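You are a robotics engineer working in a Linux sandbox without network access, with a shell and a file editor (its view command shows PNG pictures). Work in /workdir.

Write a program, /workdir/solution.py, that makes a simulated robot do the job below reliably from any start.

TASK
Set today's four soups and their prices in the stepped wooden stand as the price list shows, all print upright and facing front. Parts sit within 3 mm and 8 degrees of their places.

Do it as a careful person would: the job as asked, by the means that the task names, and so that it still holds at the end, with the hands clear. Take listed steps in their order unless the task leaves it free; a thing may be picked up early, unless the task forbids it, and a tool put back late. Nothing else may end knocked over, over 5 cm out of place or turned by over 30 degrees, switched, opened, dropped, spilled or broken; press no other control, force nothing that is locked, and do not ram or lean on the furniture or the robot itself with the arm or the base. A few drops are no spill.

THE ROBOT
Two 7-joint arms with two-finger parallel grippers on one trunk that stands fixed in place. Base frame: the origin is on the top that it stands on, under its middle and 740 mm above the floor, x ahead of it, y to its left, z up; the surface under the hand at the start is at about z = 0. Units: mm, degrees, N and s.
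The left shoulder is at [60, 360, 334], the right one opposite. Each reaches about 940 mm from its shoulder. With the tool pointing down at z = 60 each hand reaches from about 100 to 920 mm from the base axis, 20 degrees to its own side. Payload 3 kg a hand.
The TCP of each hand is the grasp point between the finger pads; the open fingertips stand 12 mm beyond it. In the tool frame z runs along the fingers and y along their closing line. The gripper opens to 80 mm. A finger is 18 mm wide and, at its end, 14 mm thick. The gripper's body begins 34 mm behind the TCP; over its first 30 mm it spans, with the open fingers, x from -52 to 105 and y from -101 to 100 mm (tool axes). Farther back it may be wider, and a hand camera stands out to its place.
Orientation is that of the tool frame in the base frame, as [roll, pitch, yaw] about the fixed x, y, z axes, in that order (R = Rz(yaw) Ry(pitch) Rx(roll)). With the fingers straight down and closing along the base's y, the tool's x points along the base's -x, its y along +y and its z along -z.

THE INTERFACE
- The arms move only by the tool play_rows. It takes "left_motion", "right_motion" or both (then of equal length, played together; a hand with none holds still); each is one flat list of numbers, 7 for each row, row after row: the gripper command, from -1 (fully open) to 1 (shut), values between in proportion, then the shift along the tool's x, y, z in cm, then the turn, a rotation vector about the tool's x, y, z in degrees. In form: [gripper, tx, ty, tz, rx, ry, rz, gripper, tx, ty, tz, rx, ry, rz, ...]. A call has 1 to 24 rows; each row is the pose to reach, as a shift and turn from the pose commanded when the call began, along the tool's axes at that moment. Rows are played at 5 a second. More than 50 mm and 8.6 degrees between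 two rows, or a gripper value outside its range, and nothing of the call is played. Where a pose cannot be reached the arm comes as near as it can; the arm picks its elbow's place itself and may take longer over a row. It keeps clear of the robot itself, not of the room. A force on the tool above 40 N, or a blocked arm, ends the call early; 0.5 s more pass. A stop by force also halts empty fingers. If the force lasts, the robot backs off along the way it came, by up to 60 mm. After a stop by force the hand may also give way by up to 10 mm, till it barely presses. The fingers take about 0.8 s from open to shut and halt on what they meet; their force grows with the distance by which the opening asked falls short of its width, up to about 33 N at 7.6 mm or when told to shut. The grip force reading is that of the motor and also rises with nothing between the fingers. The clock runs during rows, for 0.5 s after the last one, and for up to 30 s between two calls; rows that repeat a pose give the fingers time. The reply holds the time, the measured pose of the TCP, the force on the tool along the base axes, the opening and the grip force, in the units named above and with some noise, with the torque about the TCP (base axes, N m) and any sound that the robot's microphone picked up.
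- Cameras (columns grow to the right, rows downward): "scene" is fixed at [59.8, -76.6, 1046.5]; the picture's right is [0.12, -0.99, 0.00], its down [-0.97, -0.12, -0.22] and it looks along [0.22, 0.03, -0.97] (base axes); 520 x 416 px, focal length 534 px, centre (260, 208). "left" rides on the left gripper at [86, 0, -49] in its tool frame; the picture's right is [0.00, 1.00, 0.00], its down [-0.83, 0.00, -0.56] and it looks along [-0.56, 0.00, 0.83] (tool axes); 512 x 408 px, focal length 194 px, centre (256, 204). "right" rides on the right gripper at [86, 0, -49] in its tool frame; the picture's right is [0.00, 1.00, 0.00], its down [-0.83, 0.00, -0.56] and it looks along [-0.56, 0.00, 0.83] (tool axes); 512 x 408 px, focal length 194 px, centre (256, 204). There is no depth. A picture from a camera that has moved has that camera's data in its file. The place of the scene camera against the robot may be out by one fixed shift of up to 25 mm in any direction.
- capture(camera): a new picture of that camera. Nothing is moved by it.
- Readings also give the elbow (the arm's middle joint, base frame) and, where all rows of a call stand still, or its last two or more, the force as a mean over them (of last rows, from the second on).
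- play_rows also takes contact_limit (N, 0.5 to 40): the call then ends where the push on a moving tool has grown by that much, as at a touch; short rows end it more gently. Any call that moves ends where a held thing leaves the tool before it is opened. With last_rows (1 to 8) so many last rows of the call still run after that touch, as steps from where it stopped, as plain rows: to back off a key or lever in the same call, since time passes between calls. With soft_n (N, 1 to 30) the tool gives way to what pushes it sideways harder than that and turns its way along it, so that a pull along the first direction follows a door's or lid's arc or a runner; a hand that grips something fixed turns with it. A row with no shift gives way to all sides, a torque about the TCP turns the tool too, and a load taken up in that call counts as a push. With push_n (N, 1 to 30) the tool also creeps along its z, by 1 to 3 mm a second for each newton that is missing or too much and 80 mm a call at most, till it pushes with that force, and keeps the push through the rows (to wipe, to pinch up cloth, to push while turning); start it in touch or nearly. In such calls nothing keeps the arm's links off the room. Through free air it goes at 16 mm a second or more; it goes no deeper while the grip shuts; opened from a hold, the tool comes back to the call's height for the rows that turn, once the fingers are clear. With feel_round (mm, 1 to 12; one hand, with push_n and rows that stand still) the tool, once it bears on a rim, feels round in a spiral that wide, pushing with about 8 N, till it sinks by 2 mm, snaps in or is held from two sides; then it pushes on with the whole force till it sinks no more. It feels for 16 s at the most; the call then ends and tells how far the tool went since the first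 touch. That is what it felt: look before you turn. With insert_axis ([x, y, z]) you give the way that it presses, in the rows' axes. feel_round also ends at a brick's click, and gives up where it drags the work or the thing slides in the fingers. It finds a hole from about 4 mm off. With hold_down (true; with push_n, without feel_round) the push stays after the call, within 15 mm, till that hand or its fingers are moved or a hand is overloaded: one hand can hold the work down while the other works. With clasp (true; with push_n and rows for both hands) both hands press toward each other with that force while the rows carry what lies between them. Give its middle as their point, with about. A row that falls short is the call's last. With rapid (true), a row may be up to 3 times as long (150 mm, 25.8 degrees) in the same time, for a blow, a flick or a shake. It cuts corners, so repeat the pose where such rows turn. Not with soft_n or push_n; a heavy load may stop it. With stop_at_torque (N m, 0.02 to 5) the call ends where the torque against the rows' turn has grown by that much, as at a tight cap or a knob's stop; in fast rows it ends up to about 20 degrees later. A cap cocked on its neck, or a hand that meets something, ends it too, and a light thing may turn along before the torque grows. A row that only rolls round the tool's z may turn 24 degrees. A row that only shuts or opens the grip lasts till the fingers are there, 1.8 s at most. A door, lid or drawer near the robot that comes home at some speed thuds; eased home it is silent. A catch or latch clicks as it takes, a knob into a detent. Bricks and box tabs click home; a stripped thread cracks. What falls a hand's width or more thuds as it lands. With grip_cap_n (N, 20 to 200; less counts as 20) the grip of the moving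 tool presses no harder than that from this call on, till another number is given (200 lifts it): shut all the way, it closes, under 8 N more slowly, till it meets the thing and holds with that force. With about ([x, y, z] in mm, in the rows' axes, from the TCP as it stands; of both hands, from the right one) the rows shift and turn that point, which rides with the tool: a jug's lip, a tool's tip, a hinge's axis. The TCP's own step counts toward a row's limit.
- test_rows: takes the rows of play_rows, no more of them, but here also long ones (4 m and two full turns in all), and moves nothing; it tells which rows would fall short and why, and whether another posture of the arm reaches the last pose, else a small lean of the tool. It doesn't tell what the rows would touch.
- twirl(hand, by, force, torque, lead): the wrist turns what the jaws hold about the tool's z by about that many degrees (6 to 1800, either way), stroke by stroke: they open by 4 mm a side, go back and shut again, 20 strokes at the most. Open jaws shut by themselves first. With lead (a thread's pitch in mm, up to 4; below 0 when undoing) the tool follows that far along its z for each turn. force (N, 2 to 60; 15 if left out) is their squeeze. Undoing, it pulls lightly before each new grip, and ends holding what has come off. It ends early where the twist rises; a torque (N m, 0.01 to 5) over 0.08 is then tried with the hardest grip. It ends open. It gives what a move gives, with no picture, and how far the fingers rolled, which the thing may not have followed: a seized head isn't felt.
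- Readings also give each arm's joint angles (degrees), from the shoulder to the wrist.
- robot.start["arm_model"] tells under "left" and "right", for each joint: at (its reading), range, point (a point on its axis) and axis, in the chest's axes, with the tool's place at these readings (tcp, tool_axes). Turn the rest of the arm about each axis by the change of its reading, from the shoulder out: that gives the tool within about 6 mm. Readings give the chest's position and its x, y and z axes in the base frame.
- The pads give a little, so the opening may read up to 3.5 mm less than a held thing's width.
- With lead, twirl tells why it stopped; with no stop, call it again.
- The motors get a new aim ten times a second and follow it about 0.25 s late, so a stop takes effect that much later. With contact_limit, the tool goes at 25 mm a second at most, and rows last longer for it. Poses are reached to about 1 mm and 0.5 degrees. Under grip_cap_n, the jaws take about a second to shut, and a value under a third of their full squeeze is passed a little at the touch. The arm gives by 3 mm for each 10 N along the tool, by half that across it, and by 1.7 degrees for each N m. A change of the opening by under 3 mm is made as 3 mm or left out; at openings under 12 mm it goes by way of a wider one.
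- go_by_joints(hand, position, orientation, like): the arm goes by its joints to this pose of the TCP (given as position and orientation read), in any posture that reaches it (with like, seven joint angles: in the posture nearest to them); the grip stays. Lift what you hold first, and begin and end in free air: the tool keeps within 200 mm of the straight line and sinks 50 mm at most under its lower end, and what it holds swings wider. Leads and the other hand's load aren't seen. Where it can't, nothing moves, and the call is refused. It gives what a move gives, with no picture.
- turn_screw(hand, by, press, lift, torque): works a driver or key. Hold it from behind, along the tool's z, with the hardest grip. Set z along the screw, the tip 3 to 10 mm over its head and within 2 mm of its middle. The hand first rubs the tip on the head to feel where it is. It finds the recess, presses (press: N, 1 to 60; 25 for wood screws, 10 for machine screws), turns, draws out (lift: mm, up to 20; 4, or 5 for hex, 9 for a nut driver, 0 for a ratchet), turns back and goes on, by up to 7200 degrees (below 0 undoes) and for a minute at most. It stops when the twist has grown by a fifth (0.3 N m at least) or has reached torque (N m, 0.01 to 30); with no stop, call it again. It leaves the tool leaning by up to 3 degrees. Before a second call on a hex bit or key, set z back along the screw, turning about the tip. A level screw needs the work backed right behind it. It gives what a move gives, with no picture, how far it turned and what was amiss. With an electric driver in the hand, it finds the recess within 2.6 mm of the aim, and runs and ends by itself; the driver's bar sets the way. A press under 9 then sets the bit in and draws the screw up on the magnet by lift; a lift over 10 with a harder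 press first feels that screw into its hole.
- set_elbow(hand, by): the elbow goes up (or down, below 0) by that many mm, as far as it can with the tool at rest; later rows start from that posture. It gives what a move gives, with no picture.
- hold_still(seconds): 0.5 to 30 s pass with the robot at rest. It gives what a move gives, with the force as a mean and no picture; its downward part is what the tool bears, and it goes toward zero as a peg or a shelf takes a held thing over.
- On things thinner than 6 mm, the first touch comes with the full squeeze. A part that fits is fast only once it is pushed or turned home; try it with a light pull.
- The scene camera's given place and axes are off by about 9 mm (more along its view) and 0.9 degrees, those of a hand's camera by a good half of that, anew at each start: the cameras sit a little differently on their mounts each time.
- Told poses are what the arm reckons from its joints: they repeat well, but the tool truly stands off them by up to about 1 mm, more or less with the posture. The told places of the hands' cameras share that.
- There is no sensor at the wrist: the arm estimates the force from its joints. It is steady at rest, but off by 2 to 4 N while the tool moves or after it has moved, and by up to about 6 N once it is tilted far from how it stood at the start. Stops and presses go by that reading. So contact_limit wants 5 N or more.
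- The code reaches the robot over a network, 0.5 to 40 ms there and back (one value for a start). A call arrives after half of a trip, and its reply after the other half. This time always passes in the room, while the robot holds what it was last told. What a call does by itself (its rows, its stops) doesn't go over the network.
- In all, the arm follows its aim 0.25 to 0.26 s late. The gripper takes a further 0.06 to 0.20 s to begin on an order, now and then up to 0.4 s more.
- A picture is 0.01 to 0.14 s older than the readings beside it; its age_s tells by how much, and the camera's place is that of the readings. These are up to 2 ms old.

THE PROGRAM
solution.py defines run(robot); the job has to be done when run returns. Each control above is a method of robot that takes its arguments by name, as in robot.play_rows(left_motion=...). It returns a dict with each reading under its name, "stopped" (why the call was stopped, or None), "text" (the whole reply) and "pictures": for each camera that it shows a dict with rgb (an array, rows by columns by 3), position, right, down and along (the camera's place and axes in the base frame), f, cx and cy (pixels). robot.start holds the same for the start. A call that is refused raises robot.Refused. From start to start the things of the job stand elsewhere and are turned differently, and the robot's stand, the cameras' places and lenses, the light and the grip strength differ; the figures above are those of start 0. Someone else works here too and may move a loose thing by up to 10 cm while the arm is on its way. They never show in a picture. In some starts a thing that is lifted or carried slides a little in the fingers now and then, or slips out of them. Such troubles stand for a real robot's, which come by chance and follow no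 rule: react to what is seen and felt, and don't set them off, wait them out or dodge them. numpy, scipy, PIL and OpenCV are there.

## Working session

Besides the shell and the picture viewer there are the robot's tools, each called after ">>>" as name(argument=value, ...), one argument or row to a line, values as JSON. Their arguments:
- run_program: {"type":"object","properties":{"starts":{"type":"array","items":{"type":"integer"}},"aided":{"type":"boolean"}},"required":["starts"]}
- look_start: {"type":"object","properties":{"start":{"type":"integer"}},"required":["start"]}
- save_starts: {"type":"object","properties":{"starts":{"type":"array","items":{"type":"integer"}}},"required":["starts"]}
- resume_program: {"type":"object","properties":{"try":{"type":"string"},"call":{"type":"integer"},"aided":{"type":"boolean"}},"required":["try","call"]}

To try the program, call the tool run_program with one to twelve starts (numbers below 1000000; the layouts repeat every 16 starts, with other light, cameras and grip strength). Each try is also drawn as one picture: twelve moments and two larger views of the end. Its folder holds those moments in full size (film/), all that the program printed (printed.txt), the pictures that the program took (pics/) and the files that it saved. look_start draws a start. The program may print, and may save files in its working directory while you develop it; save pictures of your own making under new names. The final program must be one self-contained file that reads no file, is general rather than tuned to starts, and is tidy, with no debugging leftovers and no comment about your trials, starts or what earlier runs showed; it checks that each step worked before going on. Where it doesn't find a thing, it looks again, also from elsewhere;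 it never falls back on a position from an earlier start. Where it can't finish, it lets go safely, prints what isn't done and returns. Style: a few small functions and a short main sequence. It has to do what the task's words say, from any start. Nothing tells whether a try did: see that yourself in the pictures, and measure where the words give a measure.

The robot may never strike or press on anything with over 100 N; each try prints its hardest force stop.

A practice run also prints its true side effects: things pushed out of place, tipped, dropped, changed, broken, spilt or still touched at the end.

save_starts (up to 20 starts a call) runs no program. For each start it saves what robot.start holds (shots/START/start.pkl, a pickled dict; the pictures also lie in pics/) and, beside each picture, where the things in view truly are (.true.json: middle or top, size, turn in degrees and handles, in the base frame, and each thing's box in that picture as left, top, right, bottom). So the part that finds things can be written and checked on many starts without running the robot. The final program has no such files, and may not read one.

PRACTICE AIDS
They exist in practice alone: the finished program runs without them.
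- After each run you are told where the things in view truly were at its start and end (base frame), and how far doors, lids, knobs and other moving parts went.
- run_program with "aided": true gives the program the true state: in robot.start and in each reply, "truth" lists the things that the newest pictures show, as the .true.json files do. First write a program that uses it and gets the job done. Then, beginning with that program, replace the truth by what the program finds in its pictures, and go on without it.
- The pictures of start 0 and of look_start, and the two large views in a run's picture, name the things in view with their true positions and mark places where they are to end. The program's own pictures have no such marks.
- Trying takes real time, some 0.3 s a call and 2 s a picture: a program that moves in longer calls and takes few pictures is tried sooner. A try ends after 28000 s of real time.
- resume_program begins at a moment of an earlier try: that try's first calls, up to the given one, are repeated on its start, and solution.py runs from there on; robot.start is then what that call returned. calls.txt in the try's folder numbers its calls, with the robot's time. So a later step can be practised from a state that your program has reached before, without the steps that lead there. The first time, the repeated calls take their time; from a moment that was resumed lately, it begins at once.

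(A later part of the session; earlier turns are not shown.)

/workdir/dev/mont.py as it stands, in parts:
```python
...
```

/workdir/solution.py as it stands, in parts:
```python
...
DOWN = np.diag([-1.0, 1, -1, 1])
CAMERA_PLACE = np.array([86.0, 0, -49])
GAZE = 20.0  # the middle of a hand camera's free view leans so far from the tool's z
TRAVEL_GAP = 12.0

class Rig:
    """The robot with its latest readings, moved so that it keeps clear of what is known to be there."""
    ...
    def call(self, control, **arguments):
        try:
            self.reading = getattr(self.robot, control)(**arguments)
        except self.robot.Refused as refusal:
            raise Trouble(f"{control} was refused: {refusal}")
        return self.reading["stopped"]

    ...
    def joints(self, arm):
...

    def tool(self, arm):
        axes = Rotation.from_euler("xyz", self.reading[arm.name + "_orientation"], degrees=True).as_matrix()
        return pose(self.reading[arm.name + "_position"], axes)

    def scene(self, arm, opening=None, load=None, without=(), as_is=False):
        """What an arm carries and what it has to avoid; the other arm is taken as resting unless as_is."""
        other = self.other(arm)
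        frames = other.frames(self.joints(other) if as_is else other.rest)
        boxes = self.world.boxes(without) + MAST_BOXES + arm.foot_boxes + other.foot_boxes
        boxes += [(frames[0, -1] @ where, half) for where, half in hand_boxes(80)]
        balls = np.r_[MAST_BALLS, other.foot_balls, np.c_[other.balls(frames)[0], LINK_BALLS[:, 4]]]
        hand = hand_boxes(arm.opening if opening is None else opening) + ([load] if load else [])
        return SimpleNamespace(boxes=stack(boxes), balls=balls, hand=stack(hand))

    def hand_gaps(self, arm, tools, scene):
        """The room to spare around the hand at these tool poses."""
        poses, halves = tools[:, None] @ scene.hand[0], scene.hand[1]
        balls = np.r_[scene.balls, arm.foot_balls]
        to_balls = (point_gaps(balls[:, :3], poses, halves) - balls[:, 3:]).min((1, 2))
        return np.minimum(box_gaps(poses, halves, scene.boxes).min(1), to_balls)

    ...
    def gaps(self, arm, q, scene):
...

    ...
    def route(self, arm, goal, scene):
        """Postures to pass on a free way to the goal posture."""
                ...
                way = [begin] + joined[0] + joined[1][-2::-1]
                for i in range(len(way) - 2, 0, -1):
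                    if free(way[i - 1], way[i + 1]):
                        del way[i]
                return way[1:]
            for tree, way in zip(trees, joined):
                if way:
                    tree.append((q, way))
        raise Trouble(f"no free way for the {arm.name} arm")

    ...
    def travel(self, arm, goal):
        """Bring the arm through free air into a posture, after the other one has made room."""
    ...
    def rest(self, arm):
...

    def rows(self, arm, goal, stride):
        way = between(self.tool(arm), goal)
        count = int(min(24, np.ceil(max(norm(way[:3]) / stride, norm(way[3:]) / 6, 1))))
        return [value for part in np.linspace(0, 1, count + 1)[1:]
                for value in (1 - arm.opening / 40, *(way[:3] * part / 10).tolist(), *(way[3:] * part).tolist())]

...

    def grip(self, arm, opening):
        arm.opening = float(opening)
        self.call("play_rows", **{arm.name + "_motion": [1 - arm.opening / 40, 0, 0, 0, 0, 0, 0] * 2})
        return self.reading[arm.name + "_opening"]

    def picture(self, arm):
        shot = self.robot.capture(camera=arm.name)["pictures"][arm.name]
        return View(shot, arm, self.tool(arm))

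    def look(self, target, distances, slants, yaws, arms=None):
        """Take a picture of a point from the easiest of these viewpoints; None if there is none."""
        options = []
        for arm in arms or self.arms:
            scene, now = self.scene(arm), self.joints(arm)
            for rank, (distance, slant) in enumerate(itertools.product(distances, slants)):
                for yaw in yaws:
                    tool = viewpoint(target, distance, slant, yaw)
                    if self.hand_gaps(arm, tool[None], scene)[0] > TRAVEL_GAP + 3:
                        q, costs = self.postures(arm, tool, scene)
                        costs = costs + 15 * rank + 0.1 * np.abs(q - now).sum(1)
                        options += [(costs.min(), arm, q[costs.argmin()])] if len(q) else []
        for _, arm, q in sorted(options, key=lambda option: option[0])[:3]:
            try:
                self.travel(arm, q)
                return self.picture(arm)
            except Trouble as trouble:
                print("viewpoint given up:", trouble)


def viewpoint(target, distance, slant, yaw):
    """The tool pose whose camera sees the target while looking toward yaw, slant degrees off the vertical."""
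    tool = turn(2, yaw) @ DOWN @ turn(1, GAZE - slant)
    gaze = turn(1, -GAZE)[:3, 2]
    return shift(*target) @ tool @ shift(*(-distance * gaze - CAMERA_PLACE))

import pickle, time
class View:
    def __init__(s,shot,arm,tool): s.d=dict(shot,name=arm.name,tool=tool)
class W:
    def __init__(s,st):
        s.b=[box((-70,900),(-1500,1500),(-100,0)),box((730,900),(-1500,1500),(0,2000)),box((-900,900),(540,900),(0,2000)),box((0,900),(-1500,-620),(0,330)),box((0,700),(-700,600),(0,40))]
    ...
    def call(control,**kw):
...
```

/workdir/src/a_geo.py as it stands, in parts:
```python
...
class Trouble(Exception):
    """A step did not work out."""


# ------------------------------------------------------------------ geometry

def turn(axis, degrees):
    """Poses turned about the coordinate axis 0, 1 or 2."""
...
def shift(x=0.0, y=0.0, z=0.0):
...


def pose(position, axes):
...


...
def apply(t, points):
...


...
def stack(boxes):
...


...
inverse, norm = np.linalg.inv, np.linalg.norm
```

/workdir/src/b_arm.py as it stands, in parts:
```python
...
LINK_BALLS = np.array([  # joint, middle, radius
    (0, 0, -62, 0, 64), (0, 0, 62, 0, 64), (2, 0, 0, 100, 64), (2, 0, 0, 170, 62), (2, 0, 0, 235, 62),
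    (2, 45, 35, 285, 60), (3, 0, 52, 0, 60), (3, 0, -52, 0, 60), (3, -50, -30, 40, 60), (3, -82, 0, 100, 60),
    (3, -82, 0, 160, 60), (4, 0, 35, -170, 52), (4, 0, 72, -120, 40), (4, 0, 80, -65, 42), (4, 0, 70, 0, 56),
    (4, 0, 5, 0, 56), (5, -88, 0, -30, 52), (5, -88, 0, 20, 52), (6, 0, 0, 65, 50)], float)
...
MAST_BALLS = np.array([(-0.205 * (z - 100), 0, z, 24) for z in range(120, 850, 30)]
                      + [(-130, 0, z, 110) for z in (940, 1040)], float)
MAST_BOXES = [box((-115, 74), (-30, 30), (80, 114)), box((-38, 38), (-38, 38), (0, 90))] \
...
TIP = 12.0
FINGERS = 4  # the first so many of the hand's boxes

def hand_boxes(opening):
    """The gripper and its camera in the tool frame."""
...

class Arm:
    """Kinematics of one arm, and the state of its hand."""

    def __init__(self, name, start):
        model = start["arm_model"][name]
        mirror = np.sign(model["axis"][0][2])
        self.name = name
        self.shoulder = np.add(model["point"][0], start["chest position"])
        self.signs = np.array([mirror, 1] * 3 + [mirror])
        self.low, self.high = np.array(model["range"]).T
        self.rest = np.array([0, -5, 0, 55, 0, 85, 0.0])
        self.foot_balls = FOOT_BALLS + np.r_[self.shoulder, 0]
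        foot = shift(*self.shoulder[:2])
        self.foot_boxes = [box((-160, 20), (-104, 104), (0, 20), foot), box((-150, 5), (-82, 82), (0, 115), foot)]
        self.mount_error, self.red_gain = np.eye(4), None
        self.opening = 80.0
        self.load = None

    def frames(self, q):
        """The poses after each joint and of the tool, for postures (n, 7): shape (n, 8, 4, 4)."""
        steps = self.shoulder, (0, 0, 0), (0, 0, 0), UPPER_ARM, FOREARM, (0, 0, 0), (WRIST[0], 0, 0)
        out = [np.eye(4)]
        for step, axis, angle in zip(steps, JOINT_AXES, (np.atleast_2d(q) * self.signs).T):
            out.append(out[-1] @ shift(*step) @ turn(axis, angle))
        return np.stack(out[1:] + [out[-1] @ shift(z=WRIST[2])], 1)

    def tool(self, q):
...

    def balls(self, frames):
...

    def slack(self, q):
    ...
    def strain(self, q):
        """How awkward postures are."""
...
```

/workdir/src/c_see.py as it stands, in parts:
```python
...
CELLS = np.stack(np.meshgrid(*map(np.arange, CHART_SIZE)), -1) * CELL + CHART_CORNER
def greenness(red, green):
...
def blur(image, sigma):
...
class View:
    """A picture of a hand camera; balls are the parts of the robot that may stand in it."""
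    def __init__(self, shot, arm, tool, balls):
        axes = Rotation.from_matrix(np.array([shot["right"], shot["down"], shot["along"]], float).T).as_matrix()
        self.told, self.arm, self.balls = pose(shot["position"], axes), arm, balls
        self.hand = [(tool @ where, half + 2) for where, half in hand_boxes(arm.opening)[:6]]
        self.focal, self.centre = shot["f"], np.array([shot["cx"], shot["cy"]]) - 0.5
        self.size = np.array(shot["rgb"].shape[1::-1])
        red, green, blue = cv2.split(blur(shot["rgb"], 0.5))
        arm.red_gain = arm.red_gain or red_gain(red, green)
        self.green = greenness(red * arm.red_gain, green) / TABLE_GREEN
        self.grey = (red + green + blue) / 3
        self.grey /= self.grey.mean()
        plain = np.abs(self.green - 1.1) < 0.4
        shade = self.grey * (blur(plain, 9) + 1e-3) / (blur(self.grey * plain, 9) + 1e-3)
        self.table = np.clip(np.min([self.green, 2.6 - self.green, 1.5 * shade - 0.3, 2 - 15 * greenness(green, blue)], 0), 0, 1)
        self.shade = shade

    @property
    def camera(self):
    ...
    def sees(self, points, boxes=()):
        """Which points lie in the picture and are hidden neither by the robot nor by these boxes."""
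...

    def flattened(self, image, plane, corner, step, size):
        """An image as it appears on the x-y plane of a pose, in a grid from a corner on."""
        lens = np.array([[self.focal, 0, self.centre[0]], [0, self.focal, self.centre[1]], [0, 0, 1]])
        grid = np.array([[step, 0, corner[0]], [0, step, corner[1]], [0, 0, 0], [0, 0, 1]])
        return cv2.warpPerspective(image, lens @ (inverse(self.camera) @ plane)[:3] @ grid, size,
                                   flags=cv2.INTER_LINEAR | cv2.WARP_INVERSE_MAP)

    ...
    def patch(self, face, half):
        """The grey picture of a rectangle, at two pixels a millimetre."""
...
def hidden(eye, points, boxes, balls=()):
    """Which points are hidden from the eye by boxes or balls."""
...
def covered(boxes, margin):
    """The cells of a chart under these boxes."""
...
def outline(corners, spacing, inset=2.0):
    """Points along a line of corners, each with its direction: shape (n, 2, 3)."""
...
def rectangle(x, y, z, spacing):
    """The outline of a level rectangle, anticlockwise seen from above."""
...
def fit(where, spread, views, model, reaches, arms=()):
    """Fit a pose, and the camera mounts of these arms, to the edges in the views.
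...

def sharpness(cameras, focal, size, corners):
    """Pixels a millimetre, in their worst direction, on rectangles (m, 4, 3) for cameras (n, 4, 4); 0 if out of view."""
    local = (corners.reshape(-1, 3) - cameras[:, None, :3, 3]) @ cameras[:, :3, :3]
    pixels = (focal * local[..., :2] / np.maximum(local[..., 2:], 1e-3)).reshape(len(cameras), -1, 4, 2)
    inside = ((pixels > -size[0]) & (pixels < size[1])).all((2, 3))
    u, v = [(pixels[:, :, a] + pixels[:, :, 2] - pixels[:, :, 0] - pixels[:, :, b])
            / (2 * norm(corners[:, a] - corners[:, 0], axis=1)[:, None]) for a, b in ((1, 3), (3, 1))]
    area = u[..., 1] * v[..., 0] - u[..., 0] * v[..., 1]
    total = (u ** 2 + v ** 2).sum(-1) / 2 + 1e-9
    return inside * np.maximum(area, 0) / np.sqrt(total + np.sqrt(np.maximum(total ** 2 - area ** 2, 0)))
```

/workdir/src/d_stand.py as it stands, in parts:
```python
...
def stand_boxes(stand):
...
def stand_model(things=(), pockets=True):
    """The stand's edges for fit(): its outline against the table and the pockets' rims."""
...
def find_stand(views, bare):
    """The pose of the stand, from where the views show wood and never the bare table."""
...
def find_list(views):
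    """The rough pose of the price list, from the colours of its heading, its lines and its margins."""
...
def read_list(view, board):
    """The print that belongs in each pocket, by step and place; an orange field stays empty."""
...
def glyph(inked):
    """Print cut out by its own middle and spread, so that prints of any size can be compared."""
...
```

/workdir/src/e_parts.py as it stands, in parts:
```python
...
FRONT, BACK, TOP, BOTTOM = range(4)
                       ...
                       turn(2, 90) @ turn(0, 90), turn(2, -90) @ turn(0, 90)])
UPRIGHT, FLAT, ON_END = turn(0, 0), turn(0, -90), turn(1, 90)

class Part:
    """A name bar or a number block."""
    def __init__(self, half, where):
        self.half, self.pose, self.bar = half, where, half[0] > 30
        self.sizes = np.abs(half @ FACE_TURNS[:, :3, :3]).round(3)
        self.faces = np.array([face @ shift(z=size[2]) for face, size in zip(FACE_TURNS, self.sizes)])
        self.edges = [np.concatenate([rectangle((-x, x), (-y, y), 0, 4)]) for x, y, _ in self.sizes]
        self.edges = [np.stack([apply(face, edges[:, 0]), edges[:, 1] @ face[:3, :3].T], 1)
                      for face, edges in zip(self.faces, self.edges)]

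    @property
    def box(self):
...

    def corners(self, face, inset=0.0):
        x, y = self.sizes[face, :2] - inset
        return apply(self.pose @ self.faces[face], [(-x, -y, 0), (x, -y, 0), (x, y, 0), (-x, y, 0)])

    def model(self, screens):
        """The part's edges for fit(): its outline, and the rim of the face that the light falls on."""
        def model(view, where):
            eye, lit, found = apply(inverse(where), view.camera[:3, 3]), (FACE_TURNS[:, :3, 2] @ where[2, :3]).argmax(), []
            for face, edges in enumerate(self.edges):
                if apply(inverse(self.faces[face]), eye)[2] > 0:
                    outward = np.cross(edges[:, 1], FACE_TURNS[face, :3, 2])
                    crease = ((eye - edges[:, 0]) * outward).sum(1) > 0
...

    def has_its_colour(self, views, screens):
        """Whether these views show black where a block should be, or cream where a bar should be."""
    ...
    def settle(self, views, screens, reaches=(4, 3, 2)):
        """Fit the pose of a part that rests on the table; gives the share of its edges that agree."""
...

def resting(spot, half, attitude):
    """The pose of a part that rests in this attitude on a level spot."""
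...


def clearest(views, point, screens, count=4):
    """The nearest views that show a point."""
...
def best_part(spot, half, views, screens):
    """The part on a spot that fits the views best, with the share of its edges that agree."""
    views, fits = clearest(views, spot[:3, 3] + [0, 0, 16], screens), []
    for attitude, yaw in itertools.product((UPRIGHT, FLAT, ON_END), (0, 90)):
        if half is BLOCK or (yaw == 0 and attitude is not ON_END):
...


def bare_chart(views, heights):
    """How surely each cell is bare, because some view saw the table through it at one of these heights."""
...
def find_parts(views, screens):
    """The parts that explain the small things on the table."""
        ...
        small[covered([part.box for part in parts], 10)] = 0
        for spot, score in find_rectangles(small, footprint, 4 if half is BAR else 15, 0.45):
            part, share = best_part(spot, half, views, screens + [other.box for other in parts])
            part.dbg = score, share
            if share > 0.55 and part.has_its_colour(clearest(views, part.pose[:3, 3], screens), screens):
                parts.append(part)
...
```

```bash
cd /workdir && python - <<'EOF'
s=open('src/b_arm.py').read()
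s=s.replace('''        self.mount_error, self.red_gain = np.eye(4), None
        self.opening = 80.0
        self.load = None
''','''        shot = start["pictures"][name]
        self.mount = inverse(told_tool(start, name)) @ told_camera(shot)
        self.focal, self.mount_error, self.red_gain = shot["f"], np.eye(4), None
        self.opening, self.command, self.load = 80.0, -1.0, None
        self.lookouts, self.lookout_tools = self.downward_postures()
''')
s=s.replace('''class Arm:''','''def told_tool(reading, name):
    axes = Rotation.from_euler("xyz", reading[name + "_orientation"], degrees=True).as_matrix()
    return pose(reading[name + "_position"], axes)


def told_camera(shot):
    axes = np.array([shot["right"], shot["down"], shot["along"]], float).T
    return pose(shot["position"], Rotation.from_matrix(axes).as_matrix())


class Arm:''')
s+='''
    def downward_postures(self):
        """Many postures with the hand over the table, to choose viewpoints from, and their tool poses."""
        random = np.random.default_rng(0)
        q = random.uniform([-140, -55, -35, 35, -45, -45, -195], [140, 75, 35, 168, 45, 45, 105], (120000, 7))
        q[:, 5] += 180 - q[:, 1] - q[:, 3]
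        q = q[self.slack(q).min(1) > 5]
        tools = np.concatenate([self.frames(some)[:, -1] for some in np.array_split(q, 20)])
        x, y, z = tools[:, :3, 3].T
        keep = (x > -80) & (x < 640) & (np.abs(y) < 680) & (z > 85) & (z < 520) & (random.uniform(size=len(q)) < (200 / z) ** 2)
        return q[keep], tools[keep]
'''
open('src/b_arm.py','w').write(s)
s=open('src/c_see.py').read()
s=s.replace('''        axes = Rotation.from_matrix(np.array([shot["right"], shot["down"], shot["along"]], float).T).as_matrix()
        self.told, self.arm, self.balls = pose(shot["position"], axes), arm, balls
''','''        self.told, self.arm, self.balls = told_camera(shot), arm, balls
''')
s=s.replace('''        shade = self.grey * (blur(plain, 9) + 1e-3) / (blur(self.grey * plain, 9) + 1e-3)
        self.table = np.clip(np.min([self.green, 2.6 - self.green, 1.5 * shade - 0.3, 2 - 15 * greenness(green, blue)], 0), 0, 1)
        self.shade = shade
''','''        self.shade = self.grey * (blur(plain, 9) + 1e-3) / (blur(self.grey * plain, 9) + 1e-3)
        self.table = np.min([self.green, 2.6 - self.green, 1.5 * self.shade - 0.3, 2 - 15 * greenness(green, blue)], 0)
''')
s=s.replace('''    def flattened(''','''    def sharpness(self, corners, boxes):
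        """How finely the picture shows these rectangles; 0 for those that are partly hidden."""
        sharp = sharpness(self.camera[None], self.focal, corners, self.size[1] / 2)[0]
        return sharp * self.sees(probes(corners), boxes).all(1)

    def flattened(''')
s=s.replace('''def sharpness(cameras, focal, size, corners):
    """Pixels a millimetre, in their worst direction, on rectangles (m, 4, 3) for cameras (n, 4, 4); 0 if out of view."""
''','''def rectangles(frames, half):
    """The corners of rectangles in the x-y planes of these poses."""
    return apply(frames, np.array([(-1, -1, 0), (1, -1, 0), (1, 1, 0), (-1, 1, 0)]) * np.r_[half, 0])


def probes(corners):
    """Points spread over rectangles (m, 4, 3)."""
    return np.concatenate([corners, (corners + np.roll(corners, 1, 1)) / 2, corners.mean(1, keepdims=True)], 1)


def sharpness(cameras, focal, corners, lowest):
    """Pixels a millimetre, in their worst direction, on rectangles (m, 4, 3) for cameras (n, 4, 4).

    It is 0 for those that face away, leave the picture or reach below the row lowest, counted from its middle.
    """
''')
s=s.replace("inside = ((pixels > -size[0]) & (pixels < size[1])).all((2, 3))","inside = ((pixels > (-243, -191)) & (pixels < (243, lowest))).all((2, 3))")
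open('src/c_see.py','w').write(s)

s=open('src/e_parts.py').read()
s=s.replace('''        self.edges = [np.concatenate([rectangle((-x, x), (-y, y), 0, 4)]) for x, y, _ in self.sizes]
        self.edges = [np.stack([apply(face, edges[:, 0]), edges[:, 1] @ face[:3, :3].T], 1)
                      for face, edges in zip(self.faces, self.edges)]
''','''        self.edges = [outline(rectangles(face, size[:2])[[0, 1, 2, 3, 0]], 4) for face, size in zip(self.faces, self.sizes)]
        self.print, self.sharp = None, np.zeros(4)
''')
i=s.index('    def corners'); j=s.index('    def model')
s=s[:i]+'''    def label(self, face):
        """The pose and half sizes of the field on a face that may bear print."""
        return self.pose @ self.faces[face], self.sizes[face, :2] - (8 if self.bar else 2.5, 2)

'''+s[j:]
i=s.index('def resting')
s=s[:i].rstrip('\n')+'''

    def study(self, views, screens):
        """Turn the part's frame so that its front and top are the printed faces, and keep the print of its front."""
        def best_look(face):
            sharp = [view.sharpness(rectangles(*self.label(face))[None], screens)[0] for view in views]
            return max(sharp), views[np.argmax(sharp)]

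        for pair, flip in (((TOP, BOTTOM), turn(1, 180)), ((FRONT, BACK), turn(2, 180))):
            (sharp, view), face = max(((best_look(face), face) for face in pair), key=lambda look: look[0][0])
            if sharp > max(TELLING, self.sharp[pair[1]]):
                self.sharp[pair[1]] = sharp
                if (np.percentile(ink(view.patch(*self.label(face))), 93) > (0.14 if self.bar else 0.3)) != (face == pair[0]):
                    self.pose, self.sharp[FRONT] = self.pose @ flip, 0
        sharp, view = best_look(FRONT)
        if self.sharp[BACK] and sharp > max(TELLING, self.sharp[FRONT]):
            alone = Part(self.half, self.pose)
            alone.settle([view], screens, (2, 2))
            self.sharp[FRONT], self.print = sharp, glyph(ink(view.patch(*alone.label(FRONT))))

    def unread(self):
        """The faces that still have to be looked at, each with how finely it was seen."""
        faces = ([FRONT] if self.sharp[BACK] else [FRONT, BACK]) + ([] if self.sharp[BOTTOM] else [TOP, BOTTOM])
        return [(rectangles(*self.label(face)), self.sharp[face]) for face in faces if self.sharp[face] < LEGIBLE]


'''+s[i:]
s=s.replace("UPRIGHT, FLAT,","TELLING, LEGIBLE = 0.45, 1.1  # pixels a millimetre that tell print from none, and one print from another\nUPRIGHT, FLAT,")
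open('src/e_parts.py','w').write(s)
EOF
cat > src/f_world.py <<'EOF'


# ------------------------------------------------------------------ what is known of the room

FAR = 1500.0
PROP_HEIGHT = 60.0


class World:
    """The things found so far, and the pictures since anything was last found to have moved."""

    def __init__(self):
        self.stand = self.board = self.edges = None
        self.wanted, self.placed, self.parts, self.clutter, self.views = {}, {}, [], [], []

    def pocket(self, place):
        """The pose of a part that sits in a pocket."""
        step, column = place
        return self.stand @ shift(POCKET_X[column], POCKET_Y[step], STEP_TOPS[step] - POCKET_DEPTH + BLOCK[2])

    def contents(self, without=None):
        """The loose and the placed parts, as boxes."""
        return [part.box for part in self.parts if part is not without] \
            + [(self.pocket(place), part.half) for place, part in self.placed.items() if part is not without]

    def screens(self, without=None):
        """The boxes that can block a view."""
        return MAST_BOXES + self.contents(without) + ([] if self.stand is None else stand_boxes(self.stand)) \
            + ([] if self.board is None else [box((-214, 214), (0, 314), (-170, 0), self.board)])

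    def room(self):
        """The table and what stands around it; until its edges are known, the arms stay high and near."""
        far, right, left = self.edges or (680, -560, 530)
        floor = 0 if self.edges else 290
        return [box((-FAR, FAR), (-FAR, FAR), (-FAR, floor)), box((far, FAR), (-FAR, FAR), (0, FAR)),
                box((-FAR, FAR), (left, FAR), (0, FAR)), box((-FAR, FAR), (-FAR, right - 90), (0, 330))]

    def obstacles(self, without=None):
        return self.room() + self.screens(without) + self.clutter

    def hazards(self):
        """What a quick move stays out of: also the space into which someone may have moved things."""
        boxes = self.room() + self.screens()[:len(MAST_BOXES)] + self.screens()[-1:]
        reach = np.outer(STAND_HALF + 100, (-1, 1))
        return boxes + [box((-FAR, FAR), (-FAR, FAR), (0, PROP_HEIGHT))] \
            + ([] if self.stand is None else [box(*reach, (0, STEP_TOPS[-1] + 2 * BLOCK[2] - POCKET_DEPTH), self.stand)])

    def measure_table(self):
        bare = cv2.morphologyEx(np.uint8(bare_chart(self.views, [0]) > 0.5), cv2.MORPH_OPEN, np.ones((9, 9)))
        pieces, _ = ndimage.label(bare)
        x, y = CELLS[(pieces > 0) & (np.bincount(pieces.ravel())[pieces] > 10000)].T
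        self.edges = np.percentile(x, 99.9), *np.percentile(y, [0.05, 99.95])

    def unexplained(self, feet):
        """The cells of the table that are neither bare nor under something known."""
        far, right, left = self.edges
        cells = (bare_chart(self.views, (3, 13)) < 0.5) & ~covered(self.screens() + feet, 6)
        cells &= covered([box((-50, far), (right, left), (0, 1))], -8)
        return cv2.morphologyEx(np.uint8(cells), cv2.MORPH_OPEN, np.ones((4, 4))) > 0


def tiles(cells, size):
    """For each square of a grid that holds some of these cells, the least and the greatest of them."""
    spots = CELLS[cells]
    _, tile = np.unique(spots // size, axis=0, return_inverse=True)
    return [(spots[tile == i].min(0) - 1, spots[tile == i].max(0) + 1) for i in np.unique(tile)]
EOF
python - <<'EOF'
s=open('/workdir/old/c_rig.py').read()
s=s.replace('''CAMERA_PLACE = np.array([86.0, 0, -49])
GAZE = 20.0  # the middle of a hand camera's free view leans so far from the tool's z
''','''FINGER_ROW = 38  # the fingertips reach up to this row below a picture's middle
''')
i=s.index('    def tool(self, arm)'); j=s.index('    def hand_gaps')
s=s[:i]+'''    def tool(self, arm):
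        return told_tool(self.reading, arm.name)

    def body(self, arm, q):
        """The balls around an arm in a posture."""
        return np.r_[arm.foot_balls, np.c_[arm.balls(arm.frames(q))[0], LINK_BALLS[:, 4]]]

    def scene(self, arm, boxes, hand, other_posture=None):
        """What an arm carries and what it has to avoid; the other arm rests unless its posture is given."""
        other = self.other(arm)
        q = other.rest if other_posture is None else other_posture
        boxes = boxes + arm.foot_boxes + other.foot_boxes + [(other.tool(q) @ where, half) for where, half in other.hand()]
        return SimpleNamespace(boxes=stack(boxes), balls=np.r_[MAST_BALLS, self.body(other, q)], hand=stack(hand))

'''+s[j:]
s=s.replace('''        other = self.other(arm)
        if goal is not arm.rest:
            self.rest(other)
        load = arm.load and (arm.load.in_hand, arm.load.half)
        for q in self.route(arm, goal, self.scene(arm, load=load, as_is=True)):
''','''        other = self.other(arm)
        if goal is not arm.rest:
            self.rest(other)
        for q in self.route(arm, goal, self.scene(arm, self.world.hazards(), arm.hand(), self.joints(other))):
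''')
s=s.replace("(1 - arm.opening / 40, *","(arm.command, *")
i=s.index('    def grip(')
s=s[:i]+'''    def grip(self, arm, opening):
        arm.command = float(1 - opening / 40)
        self.call("play_rows", **{arm.name + "_motion": [arm.command, 0, 0, 0, 0, 0, 0] * 2})
        arm.opening = self.reading[arm.name + "_opening"]

    def picture(self, arm):
        shot = self.robot.capture(camera=arm.name)["pictures"][arm.name]
        return View(shot, arm, self.tool(arm), np.concatenate([MAST_BALLS] + [self.body(a, self.joints(a)) for a in self.arms]))

    def viewpoints(self, arm, corners, worth, heading):
        """Free postures from which a hand's camera sees these rectangles, as (worth of the view, posture)."""
        stride = 1 + len(corners) // 25
        q, cameras = arm.lookouts[::stride], arm.lookout_tools[::stride] @ arm.mount @ arm.mount_error
        sharp = np.concatenate([sharpness(some, arm.focal, corners, FINGER_ROW) for some in np.array_split(cameras, 8)])
        liking = 1 / (1 + arm.strain(q) / 1000 + np.abs(q - self.joints(arm)).sum(1) / 2000)
        for view in self.world.views:
            liking[norm(cameras[:, :3, 3] - view.camera[:3, 3], axis=1) < 40] *= 0.5
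        if heading is not None:
            liking *= cameras[:, :3, 0] @ turn(2, heading)[:3, 0] > 0.75
        bounds, screens = worth(sharp) * liking, self.world.screens() + arm.foot_boxes + self.other(arm).foot_boxes
        scene, found = self.scene(arm, self.world.hazards(), arm.hand()), [(0, None)]
        for batch in np.argsort(-bounds)[:6000].reshape(-1, 50):
            if bounds[batch[0]] * 0.9 <= max(value for value, _ in found):
                break
            for i in batch[self.gaps(arm, q[batch], scene) > TRAVEL_GAP + 2]:
                points, load = probes(corners), [(arm.tool(q[i]) @ where, half) for where, half in arm.hand()[HAND_BOXES:]]
                blocked = hidden(cameras[i, :3, 3], points.reshape(-1, 3), screens + load, np.r_[scene.balls, self.body(arm, q[i])])
                found.append((worth(sharp[i] * ~blocked.reshape(len(points), -1).any(1)) * liking[i], q[i]))
        return found[1:]

    def look(self, corners, worth, least=0.0, arms=None, heading=None):
        """Take and keep the picture of these rectangles that is worth most, if one is worth more than least."""
        options = [(value, arm, q) for arm in arms or self.arms for value, q in self.viewpoints(arm, corners, worth, heading)]
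        for value, arm, q in sorted(options, key=lambda option: -option[0])[:4]:
            if value > least:
                try:
                    self.travel(arm, q)
                except NoWay:
                    continue
                self.world.views.append(self.picture(arm))
                return self.world.views[-1]
'''
s=s.replace('raise Trouble(f"no free way','raise NoWay(f"no free way').replace('raise Trouble(f"{control} was refused','raise NoWay(f"{control} was refused')
s=s.replace("(7)","(7)")
open('/workdir/src/g_rig.py','w').write(s)
s=open('/workdir/src/a_geo.py').read()
s=s.replace('''did not work out."""
''','''did not work out."""


class NoWay(Trouble):
    """An arm cannot get somewhere; nothing was touched."""
''')
open('/workdir/src/a_geo.py','w').write(s)
s=open('/workdir/src/b_arm.py').read()
s=s.replace("FINGERS = 4  # the first so many of the hand's boxes","FINGERS, HAND_BOXES = 4, 10  # how many boxes stand for the fingers, and for the whole hand")
s=s.replace('''    def frames(self, q):''','''    def hand(self):
        """The boxes around the hand and what it holds, in the tool frame."""
        return hand_boxes(self.opening) + ([(self.load.in_hand, self.load.half)] if self.load else [])

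    def frames(self, q):''')
open('/workdir/src/b_arm.py','w').write(s)
EOF
cat > src/h_survey.py <<'EOF'


# ------------------------------------------------------------------ looking around

def gain(have, need):
    """The worth of a view: how much nearer it brings rectangles to being seen as finely as needed."""
    before = np.minimum(np.array(have) / need, 1) ** 2
    return lambda sharp: np.maximum(np.minimum(sharp / need, 1) ** 2 - before, 0).sum(-1)


def cover(rig, corners, need, count, least, arms=None):
    """Take up to count pictures, so that these rectangles are seen as finely as needed."""
    for _ in range(count if len(corners) else 0):
        have = np.max([view.sharpness(corners, rig.world.screens()) for view in rig.world.views] + [0 * corners[:, 0, 0]], 0)
        if not rig.look(corners, gain(have, need), least, arms):
            return


def table_patches(spots, half):
    return rectangles(np.array([shift(x, y, 18) for x, y in spots]).reshape(-1, 4, 4), (half, half))


def overlook(rig):
    """Take a few pictures of the whole table with each hand."""
    for arm in rig.arms:
        side = np.sign(arm.shoulder[1])
        cover(rig, table_patches(itertools.product(range(30, 720, 95), side * np.arange(-100, 720, 100)), 5), 0.4, 3, 2, [arm])


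def locate_stand(rig):
    """Find the stand, then fit it and the cameras' mounts together in close pictures from all sides."""
    world = rig.world
    world.stand = find_stand(world.views, bare_chart(world.views, (3, 13)))
    if world.stand is None:
        raise Trouble("the stand was not found")
    corners = rectangles(world.stand @ shift(z=50), STAND_HALF + 15)[None]
    for arm, heading in itertools.product(rig.arms, range(0, 360, 90)):
        rig.look(corners, gain([0], 1.0), 0.1, [arm], heading)
    for pockets, reaches in ((False, [12, 8, 5, 3]), (True, [2, 2, 2])):
        world.stand, share = fit(world.stand, [20, 20, 0, 0, 0, 5], world.views, stand_model(pockets=pockets), reaches, rig.arms)
    print("stand", share)
    if share < 0.7:
        raise Trouble("the stand was not seen clearly")


def study_list(rig):
    """Find the price list and read it from close by."""
    world = rig.world
    for _ in range(4):
        world.board = find_list(world.views)
        sheet = shift(550) @ turn(2, -90) @ turn(0, LIST_LEAN) if world.board is None else world.board
        view = rig.look(rectangles(sheet @ shift(y=160, z=5), (215, 145))[None], gain([0], 1.0))
        if view and world.board is not None:
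            world.board, share = fit(world.board, [20, 15, 20, 2, 5, 3], [view], list_model, [12, 8, 5, 3, 2, 2])
            print("list", share)
            if share > 0.65:
                world.wanted = read_list(view, world.board)
                return
    raise Trouble("the price list could not be read")


def take_stock(rig):
    """List the parts that the pictures show; those that stand as before keep what is known of them."""
    world, known = rig.world, rig.world.parts
    world.parts = []
    for part in find_parts(world.views, world.screens()):
        same = [old for old in known if old.half is part.half and old.sharp[BACK] and coincide(old, part)]
        world.parts.append(same[0] if same else part)
    for part in world.parts:
        part.study(world.views, world.screens(part))


def coincide(a, b):
    way = inverse(a.pose) @ b.pose
    return norm(way[:3, 3]) < 6 and np.abs(np.diag(way)).min() > 0.94


def read_parts(rig):
    """Look at the parts' fronts until all are legible or no viewpoint shows more."""
    world = rig.world
    for _ in range(30):
        faces = [face for part in world.parts for face in part.unread()]
        view = faces and rig.look(np.array([face[0] for face in faces]), gain([face[1] for face in faces], LEGIBLE * 1.1), 0.1)
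        if not view:
            return
        for part in list(world.parts):
            screens = world.screens(part)
            if view in clearest(world.views, part.pose[:3, 3], screens):
                if not part.has_its_colour([view], screens):
                    world.parts.remove(part)
                    continue
                part.refit(world.views, screens)
                part.study(world.views, screens)


def survey(rig):
    """Find and read the loose parts, and chart whatever else takes up room on the table."""
    world, feet = rig.world, [foot for arm in rig.arms for foot in arm.foot_boxes]
    take_stock(rig)
    spots = [(low + high) / 2 for low, high in tiles(world.unexplained(feet), 30)]
    cover(rig, table_patches([spot for spot in spots if spot[0] < world.edges[0] - 150], 6), 0.7, 6, 0.5)
    take_stock(rig)
    read_parts(rig)
    world.clutter = [box(*np.transpose(tile), (0, PROP_HEIGHT)) for tile in tiles(world.unexplained(feet), 50)]


def get_bearings(rig):
    """Raise the hands, and find the table's edges, the stand and the list."""
    rows = [float(value) for k in range(1, 5) for value in (-1, 2 * k, 0, -4 * k, 0, 0, 0)]
    rig.call("play_rows", left_motion=rows, right_motion=rows)
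    overlook(rig)
    rig.world.board = find_list(rig.world.views)
    if rig.world.board is not None:
        rig.world.measure_table()
    study_list(rig)
    rig.world.measure_table()
    locate_stand(rig)
    rig.world.measure_table()
EOF
python - <<'EOF'
s=open('/workdir/src/e_parts.py').read()
s=s.replace('''    def study(''','''    def refit(self, views, screens):
        """Fit the pose anew in the clearest views; until the part is read, it may also turn out to lie otherwise."""
        if self.settle(clearest(views, self.pose[:3, 3], screens), screens) < 0.85 and self.sharp[FRONT] < LEGIBLE:
            level = self.pose[:3, np.abs(self.pose[2, :3]).argmin() if not self.bar else 0]
            other, _ = best_part(shift(*self.pose[:2, 3]) @ turn(2, np.degrees(np.arctan2(level[1], level[0]))), self.half, views, screens)
            if not coincide(self, other):
                self.pose, self.sharp, self.print = other.pose, other.sharp, None

    def study(''')
s=s.replace("            part.dbg = score, share\n","").replace("for spot, score in find_rect","for spot, _ in find_rect")
open('/workdir/src/e_parts.py','w').write(s)
EOF
cat > dev/hook_survey.py <<'EOF'

import pickle, time
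def run(robot):
    t0=time.process_time(); world=World(); rig=Rig(robot,world); shots=[]; truth={}
    oc=robot.capture
    class R:
        Refused=robot.Refused; start=robot.start
        def __getattr__(s,k): return getattr(robot,k)
        def capture(s,camera):
            r=robot.capture(camera=camera); a=[a for a in rig.arms if a.name==camera][0]
            shots.append(dict(r['pictures'][camera],name=camera,tool=rig.tool(a),q=[rig.joints(x) for x in rig.arms],opening=a.opening))
            for t in r.get('truth',[]): truth[t['name'],tuple(t['centre'])]=t
            return r
    rig.robot=R()
    try:
        get_bearings(rig); n=len(shots); survey(rig)
        print('pics',n,len(shots),'parts',len(world.parts),'edges',np.round(world.edges),'clutter',len(world.clutter),'sharp',np.sort([p.sharp[0] for p in world.parts])[:6].round(2),'cpu',round(time.process_time()-t0),'t',rig.reading['time'])
    finally:
        pickle.dump(dict(shots=shots,truth=list(truth.values()),start=dict(robot.start),stand=world.stand,board=world.board,edges=world.edges,clutter=world.clutter,wanted=world.wanted,
            mounts={a.name:a.mount_error for a in rig.arms},parts=[(p.bar,p.pose,p.sharp,p.print) for p in world.parts]),open('log.pkl','wb'))
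EOF
cat src/*.py dev/hook_survey.py > solution.py; cd dev; python -c "
from ld import *
st=pickle.load(open('/workdir/shots/0/start.pkl','rb')); t=time.time(); a=Arm('left',st); print(len(a.lookouts),time.time()-t)
class R: start=st
w=World(); rig=Rig(R,w); t=time.time()
c=table_patches(itertools.product(range(30, 720, 95), np.arange(-100, 720, 100)), 5) if (itertools:=__import__('itertools')) else 0
o=rig.viewpoints(rig.arms[1],c,gain([0]*len(c),.4),None); print(len(o),max(o,key=lambda x:x[0]),time.time()-t)
"
```

```text
Traceback (most recent call last):
  File "<string>", line 2, in <module>
    from ld import *
  File "/workdir/dev/ld.py", line 10, in <module>
    m=load_src(); globals().update({k:v for k,v in m.__dict__.items() if not k.startswith('__')})
  File "/workdir/dev/ld.py", line 8, in load_src
    for f in sorted(glob.glob('/workdir/src/*.py')): exec(compile(open(f).read(),f,'exec'),m.__dict__)
                                                          ~~~~~~~^^^^^^^^^^^^^^^^^^^^^^^^^
  File "/workdir/src/e_parts.py", line 108
    for attitude, yaw in itertools.product((TELLING, LEGIBLE = 0.45, 1.1  # pixels a millimetre that tell print from none, and one print from another
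                                                     ^^^^^^^^^^^^^^
SyntaxError: invalid syntax. Maybe you meant '==' or ':=' instead of '='?
```

```bash
cd /workdir && python - <<'EOF'
s=open('src/e_parts.py').read()
s=s.replace("itertools.product((TELLING, LEGIBLE = 0.45, 1.1  # pixels a millimetre that tell print from none, and one print from another\nUPRIGHT","itertools.product((UPRIGHT")
open('src/e_parts.py','w').write(s)
s=open('src/f_world.py').read()
i=s.index('    def screens'); j=s.index('    def measure_table')
s=s[:i]+'''    def fixtures(self):
        return MAST_BOXES + ([box((-214, 214), (0, 314), (-170, 0), self.board)] if self.edges else [])

    def screens(self, without=None):
        """The boxes that can block a view."""
        return self.fixtures() + self.contents(without) + (stand_boxes(self.stand) if self.edges else [])

    def room(self):
        """The table and what stands around it; until its edges are known, the arms stay high and near."""
        far, right, left = self.edges or (680, -560, 530)
        floor = 0 if self.edges else 290
        return [box((-FAR, FAR), (-FAR, FAR), (-FAR, floor)), box((far, FAR), (-FAR, FAR), (0, FAR)),
                box((-FAR, FAR), (left, FAR), (0, FAR)), box((-FAR, FAR), (-FAR, right - 90), (0, 330))]

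    def obstacles(self, without=None):
        return self.room() + self.screens(without) + self.clutter

    def hazards(self):
        """What a quick move stays out of: also the space into which someone may have moved things."""
        boxes = self.room() + self.fixtures() + [box((-FAR, FAR), (-FAR, FAR), (0, PROP_HEIGHT))]
        return boxes + ([box(*np.outer(STAND_HALF + 100, (-1, 1)), (0, STAND_HEIGHT), self.stand)] if self.edges else [])

'''+s[j:]
s=s.replace("PROP_HEIGHT = 60.0","PROP_HEIGHT, STAND_HEIGHT = 60.0, STEP_TOPS[-1] - POCKET_DEPTH + 2 * BLOCK[2]")
open('src/f_world.py','w').write(s)
s=open('src/h_survey.py').read()
i=s.index('def locate_stand'); j=s.index('def take_stock')
s=s[:i]+'''def calibrate(rig):
    """Fit the stand and the cameras' mounts together, in close pictures from all sides."""
    world = rig.world
    corners = rectangles(world.stand @ shift(z=50), STAND_HALF + 15)[None]
    for arm, heading in itertools.product(rig.arms, range(0, 360, 90)):
        rig.look(corners, gain([0], 1.0), 0.1, [arm], heading)
    for pockets, reaches in ((False, [12, 8, 5, 3]), (True, [2, 2, 2])):
        world.stand, share = fit(world.stand, [20, 20, 0, 0, 0, 5], world.views, stand_model(pockets=pockets), reaches, rig.arms)
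    print("stand", share)
    if share < 0.7:
        raise Trouble("the stand was not seen clearly")


def study_list(rig):
    """Read the price list from close by."""
    world = rig.world
    for _ in range(3):
        view = rig.look(rectangles(world.board @ shift(y=135, z=5), (215, 115))[None], gain([0], 1.2))
        if view:
            board, share = fit(find_list(world.views), [20, 15, 20, 2, 5, 3], [view], list_model, [12, 8, 5, 3, 2, 2])
            print("list", share)
            if share > 0.65:
                world.board, world.wanted = board, read_list(view, board)
                return
    raise Trouble("the price list could not be read")


'''+s[j:]
i=s.index('def get_bearings')
s=s[:i]+'''def get_bearings(rig):
    """Raise the hands, and find the stand, the list and the table's edges."""
    world, rows = rig.world, [float(value) for k in range(1, 5) for value in (-1, 2 * k, 0, -4 * k, 0, 0, 0)]
    rig.call("play_rows", left_motion=rows, right_motion=rows)
    overlook(rig)
    rig.look(rectangles(shift(560) @ turn(2, -90) @ turn(0, LIST_LEAN) @ shift(y=150), (330, 150))[None], gain([0], 1.0))
    world.stand, world.board = find_stand(world.views, bare_chart(world.views, (3, 13))), find_list(world.views)
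    if world.stand is None or world.board is None:
        raise Trouble("the stand or the price list was not found")
    world.measure_table()
    calibrate(rig)
    study_list(rig)
    world.measure_table()
'''
open('src/h_survey.py','w').write(s)
EOF
cat src/*.py dev/hook_survey.py > solution.py; cd dev; python -c "
from ld import *
import itertools
st=pickle.load(open('/workdir/shots/0/start.pkl','rb')); t=time.time(); a=Arm('left',st); print(len(a.lookouts),time.time()-t)
class R: start=st
w=World(); rig=Rig(R,w); t=time.time()
c=table_patches(itertools.product(range(30, 720, 95), np.arange(-100, 720, 100)), 5)
o=rig.viewpoints(rig.arms[1],c,gain([0]*len(c),.4),None); print(len(o),max(o,key=lambda x:x[0]),time.time()-t)
c=rectangles(shift(560) @ turn(2, -90) @ turn(0, LIST_LEAN) @ shift(y=150), (330, 150))[None]
o=rig.viewpoints(rig.arms[1],c,gain([0]*len(c),1),None); print(len(o),max(o,key=lambda x:x[0]),time.time()-t)
"
```

```text
11292 0.22459673881530762Traceback (most recent call last):
  File "<string>", line 8, in <module>
    o=rig.viewpoints(rig.arms[1],c,gain([0]*len(c),.4),None); print(len(o),max(o,key=lambda x:x[0]),time.time()-t)
  File "/workdir/src/g_rig.py", line 179, in viewpoints
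    for batch in np.argsort(-bounds)[:6000].reshape(-1, 50):
                 ~~~~~~~~~~~~~~~~~~~~~~~~~~~~~~~~~~^^^^^^^^
ValueError: cannot reshape array of size 3764 into shape (50)
```

```bash
cd /workdir && sed -i 's/for batch in np.argsort(-bounds)\[:6000\].reshape(-1, 50):/for batch in np.array_split(np.argsort(-bounds), len(q) \/\/ 50):/' src/g_rig.py && sed -i 's/(120000, 7)/(300000, 7)/; s/stride = 1 + len(corners) \/\/ 25/stride = 1 + len(corners) \/\/ 20/' src/b_arm.py src/g_rig.py; cat src/*.py dev/hook_survey.py > solution.py; cd dev; python -c "
from ld import *
import itertools
st=pickle.load(open('/workdir/shots/0/start.pkl','rb')); t=time.time(); a=Arm('left',st); print(len(a.lookouts),time.time()-t)
class R: start=st
w=World(); rig=Rig(R,w); t=time.time()
c=table_patches(itertools.product(range(30, 720, 95), np.arange(-100, 720, 100)), 5)
o=rig.viewpoints(rig.arms[1],c,gain([0]*len(c),.4),None); print(len(o),max(o,key=lambda x:x[0]),time.time()-t)
c=rectangles(shift(560) @ turn(2, -90) @ turn(0, LIST_LEAN) @ shift(y=150), (330, 150))[None]
o=rig.viewpoints(rig.arms[1],c,gain([0]*len(c),1),None); print(len(o),max(o,key=lambda x:x[0]),time.time()-t)
"
```

```text
28287 0.5903878211975098Traceback (most recent call last):
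  File "<string>", line 8, in <module>
    o=rig.viewpoints(rig.arms[1],c,gain([0]*len(c),.4),None); print(len(o),max(o,key=lambda x:x[0]),time.time()-t)
                                                                           ~~~^^^^^^^^^^^^^^^^^^^^^
ValueError: max() iterable argument is empty
```

```bash
cd /workdir && python - <<'EOF'
s=open('src/f_world.py').read()
i=s.index('    def fixtures'); j=s.index('    def measure_table')
s=s[:i]+'''    def screens(self, without=None):
        """The boxes that can block a view."""
        return MAST_BOXES + self.contents(without) + (stand_boxes(self.stand) + [list_box(self.board)] if self.edges else [])

    def obstacles(self, without=None):
        return walls(*self.edges) + self.screens(without) + self.clutter

    def hazards(self):
        """What a quick move stays out of: also the space into which someone may have moved things."""
        if not self.edges:
            return walls(680, -560, 530) + MAST_BOXES + [slab(250), box((400, FAR), (-FAR, FAR), (0, 290))]
        near_stand = box(*np.outer(STAND_HALF + 100, (-1, 1)), (0, STAND_HEIGHT), self.stand)
        return walls(*self.edges) + MAST_BOXES + [slab(PROP_HEIGHT), near_stand, list_box(self.board)]

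'''+s[j:]
s=s.replace('''class World:''','''def slab(height):
    return box((-FAR, FAR), (-FAR, FAR), (-FAR, height))


def walls(far, right, left):
    """The table, the walls at its far and left edges, and the neighbour's things to its right."""
    return [slab(0), box((far, FAR), (-FAR, FAR), (0, FAR)), box((-FAR, FAR), (left, FAR), (0, FAR)),
            box((-FAR, FAR), (-FAR, right - 90), (0, 330))]


def list_box(board):
    return box((-214, 214), (0, 314), (-170, 0), board)


class World:''')
open('src/f_world.py','w').write(s)
EOF
cat src/*.py dev/hook_survey.py > solution.py; cd dev; python -c "
from ld import *
import itertools
st=pickle.load(open('/workdir/shots/0/start.pkl','rb'))
class R: start=st
w=World(); rig=Rig(R,w); t=time.time()
c=table_patches(itertools.product(range(30, 720, 95), np.arange(-100, 720, 100)), 5)
o=rig.viewpoints(rig.arms[1],c,gain([0]*len(c),.4),None); print(len(o),max(o,key=lambda x:x[0]),time.time()-t)
c=rectangles(shift(560) @ turn(2, -90) @ turn(0, LIST_LEAN) @ shift(y=150), (330, 150))[None]
o=rig.viewpoints(rig.arms[1],c,gain([0]*len(c),1),None); print(len(o),max(o,key=lambda x:x[0]),time.time()-t)
"
```

```text
17 (np.float64(41.11320990687441), array([-27.97,  -8.06,  30.46, 107.92,  12.01, 103.16,   5.54])) 0.17159676551818848
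6 (np.float64(0.17116063623408542), array([ 54.34, -22.74,   3.29, 129.87, -34.11,  68.16,  69.02])) 0.1992032527923584
```

>>> run_program(
  starts=[32,33],
  aided=true,
)

```text
start 32: the program ran to its end; ended at 368 s after 174 calls; force stops 0; side effects: none; picture: runs/007_start32/film.png
truly, at the start (base frame, mm): price stand middle [237.0, -7.0, 44.0], turned -177.0 degrees; number one block middle [113.0, -455.0, 18.0], turned 66.0 degrees; number nine block middle [517.0, -345.0, 18.0], turned 124.0 degrees; number nine block middle [358.0, -356.0, 18.0], turned 164.0 degrees; tomato basil name bar middle [294.0, 262.0, 18.0], turned -88.0 degrees; number eight block middle [381.0, -169.0, 18.0], turned -57.0 degrees; number four block middle [327.0, -277.0, 18.0], turned 93.0 degrees; number nine block middle [446.0, -334.0, 18.0], turned -149.0 degrees; tortilla name bar middle [508.0, 236.0, 18.0], turned -30.0 degrees; number one block middle [493.0, -247.0, 18.0], turned -114.0 degrees; number zero block middle [324.0, -160.0, 18.0], turned -66.0 degrees; number four block middle [218.0, -274.0, 18.0], turned -86.0 degrees; number nine block middle [217.0, -232.0, 18.0], turned -82.0 degrees; black bean name bar middle [461.0, 16.0, 18.0], turned -57.0 degrees; number nine block middle [372.0, -313.0, 18.0], turned -168.0 degrees; number four block middle [438.0, -129.0, 18.0], turned -130.0 degrees
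truly, at the end (base frame, mm): price stand middle [237.0, -7.0, 44.0], turned -177.0 degrees; clam chowder name bar middle [150.0, 207.0, 18.0], turned 81.0 degrees; number one block middle [113.0, -455.0, 18.0], turned 66.0 degrees; number two block middle [88.0, -213.0, 18.0], turned -111.0 degrees; number nine block middle [517.0, -345.0, 18.0], turned 124.0 degrees; number nine block middle [358.0, -356.0, 18.0], turned 164.0 degrees; tomato basil name bar middle [294.0, 262.0, 18.0], turned -88.0 degrees; number eight block middle [381.0, -169.0, 18.0], turned -57.0 degrees; number four block middle [327.0, -277.0, 18.0], turned 93.0 degrees; number nine block middle [446.0, -334.0, 18.0], turned -149.0 degrees; tortilla name bar middle [508.0, 236.0, 18.0], turned -30.0 degrees; number one block middle [493.0, -247.0, 18.0], turned -114.0 degrees; number zero block middle [324.0, -160.0, 18.0], turned -66.0 degrees; number four block middle [218.0, -274.0, 18.0], turned -86.0 degrees; number nine block middle [217.0, -232.0, 18.0], turned -82.0 degrees; black bean name bar middle [461.0, 16.0, 18.0], turned -57.0 degrees
stand 0.9466666666666667
list 0.8463541666666666
pics 15 42 parts 20 edges [ 742. -676.  544.] clutter 47 sharp [0.67 0.69 0.73 0.73 0.79 0.8 ] cpu 64 t 368.0

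start 33: the program ran to its end; ended at 398 s after 199 calls; force stops 0; side effects: none; picture: runs/007_start33/film.png
truly, at the start (base frame, mm): price stand middle [376.0, -99.0, 44.0], turned -77.0 degrees; clam chowder name bar middle [238.0, 344.0, 18.0], turned 114.0 degrees; number one block middle [252.0, -345.0, 18.0], turned -126.0 degrees; number two block middle [578.0, -301.0, 18.0], turned 40.0 degrees; number nine block middle [410.0, -309.0, 18.0], turned 111.0 degrees; number nine block middle [94.0, -31.0, 18.0], turned -82.0 degrees; tomato basil name bar middle [201.0, 100.0, 18.0], turned 103.0 degrees; number eight block middle [507.0, -470.0, 18.0], turned 179.0 degrees; number four block middle [178.0, -80.0, 18.0], turned -150.0 degrees; number nine block middle [208.0, -306.0, 18.0], turned 56.0 degrees; tortilla name bar middle [427.0, 196.0, 18.0], turned 133.0 degrees; number one block middle [386.0, -421.0, 18.0], turned -126.0 degrees; number zero block middle [466.0, -343.0, 18.0], turned -86.0 degrees; number four block middle [437.0, -412.0, 18.0], turned -31.0 degrees; number nine block middle [395.0, -505.0, 18.0], turned 98.0 degrees; black bean name bar middle [274.0, 160.0, 18.0], turned -105.0 degrees
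truly, at the end (base frame, mm): price stand middle [376.0, -99.0, 44.0], turned -77.0 degrees; clam chowder name bar middle [238.0, 344.0, 18.0], turned 114.0 degrees; number one block middle [252.0, -345.0, 18.0], turned -126.0 degrees; number two block middle [578.0, -301.0, 18.0], turned 40.0 degrees; number nine block middle [410.0, -309.0, 18.0], turned 111.0 degrees; number nine block middle [94.0, -31.0, 18.0], turned -82.0 degrees; tomato basil name bar middle [201.0, 100.0, 18.0], turned 103.0 degrees; number eight block middle [507.0, -470.0, 18.0], turned 179.0 degrees; number four block middle [178.0, -80.0, 18.0], turned -150.0 degrees; number nine block middle [208.0, -306.0, 18.0], turned 56.0 degrees; tortilla name bar middle [427.0, 196.0, 18.0], turned 133.0 degrees; number one block middle [386.0, -421.0, 18.0], turned -126.0 degrees; number zero block middle [466.0, -343.0, 18.0], turned -86.0 degrees; number four block middle [437.0, -412.0, 18.0], turned -31.0 degrees; number nine block middle [395.0, -505.0, 18.0], turned 98.0 degrees; black bean name bar middle [274.0, 160.0, 18.0], turned -105.0 degrees
stand 0.9470784641068447
list 0.8489583333333334
pics 15 43 parts 17 edges [ 740. -674.  542.] clutter 55 sharp [0.   0.64 0.69 0.87 0.9  0.96] cpu 55 t 398.0
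```

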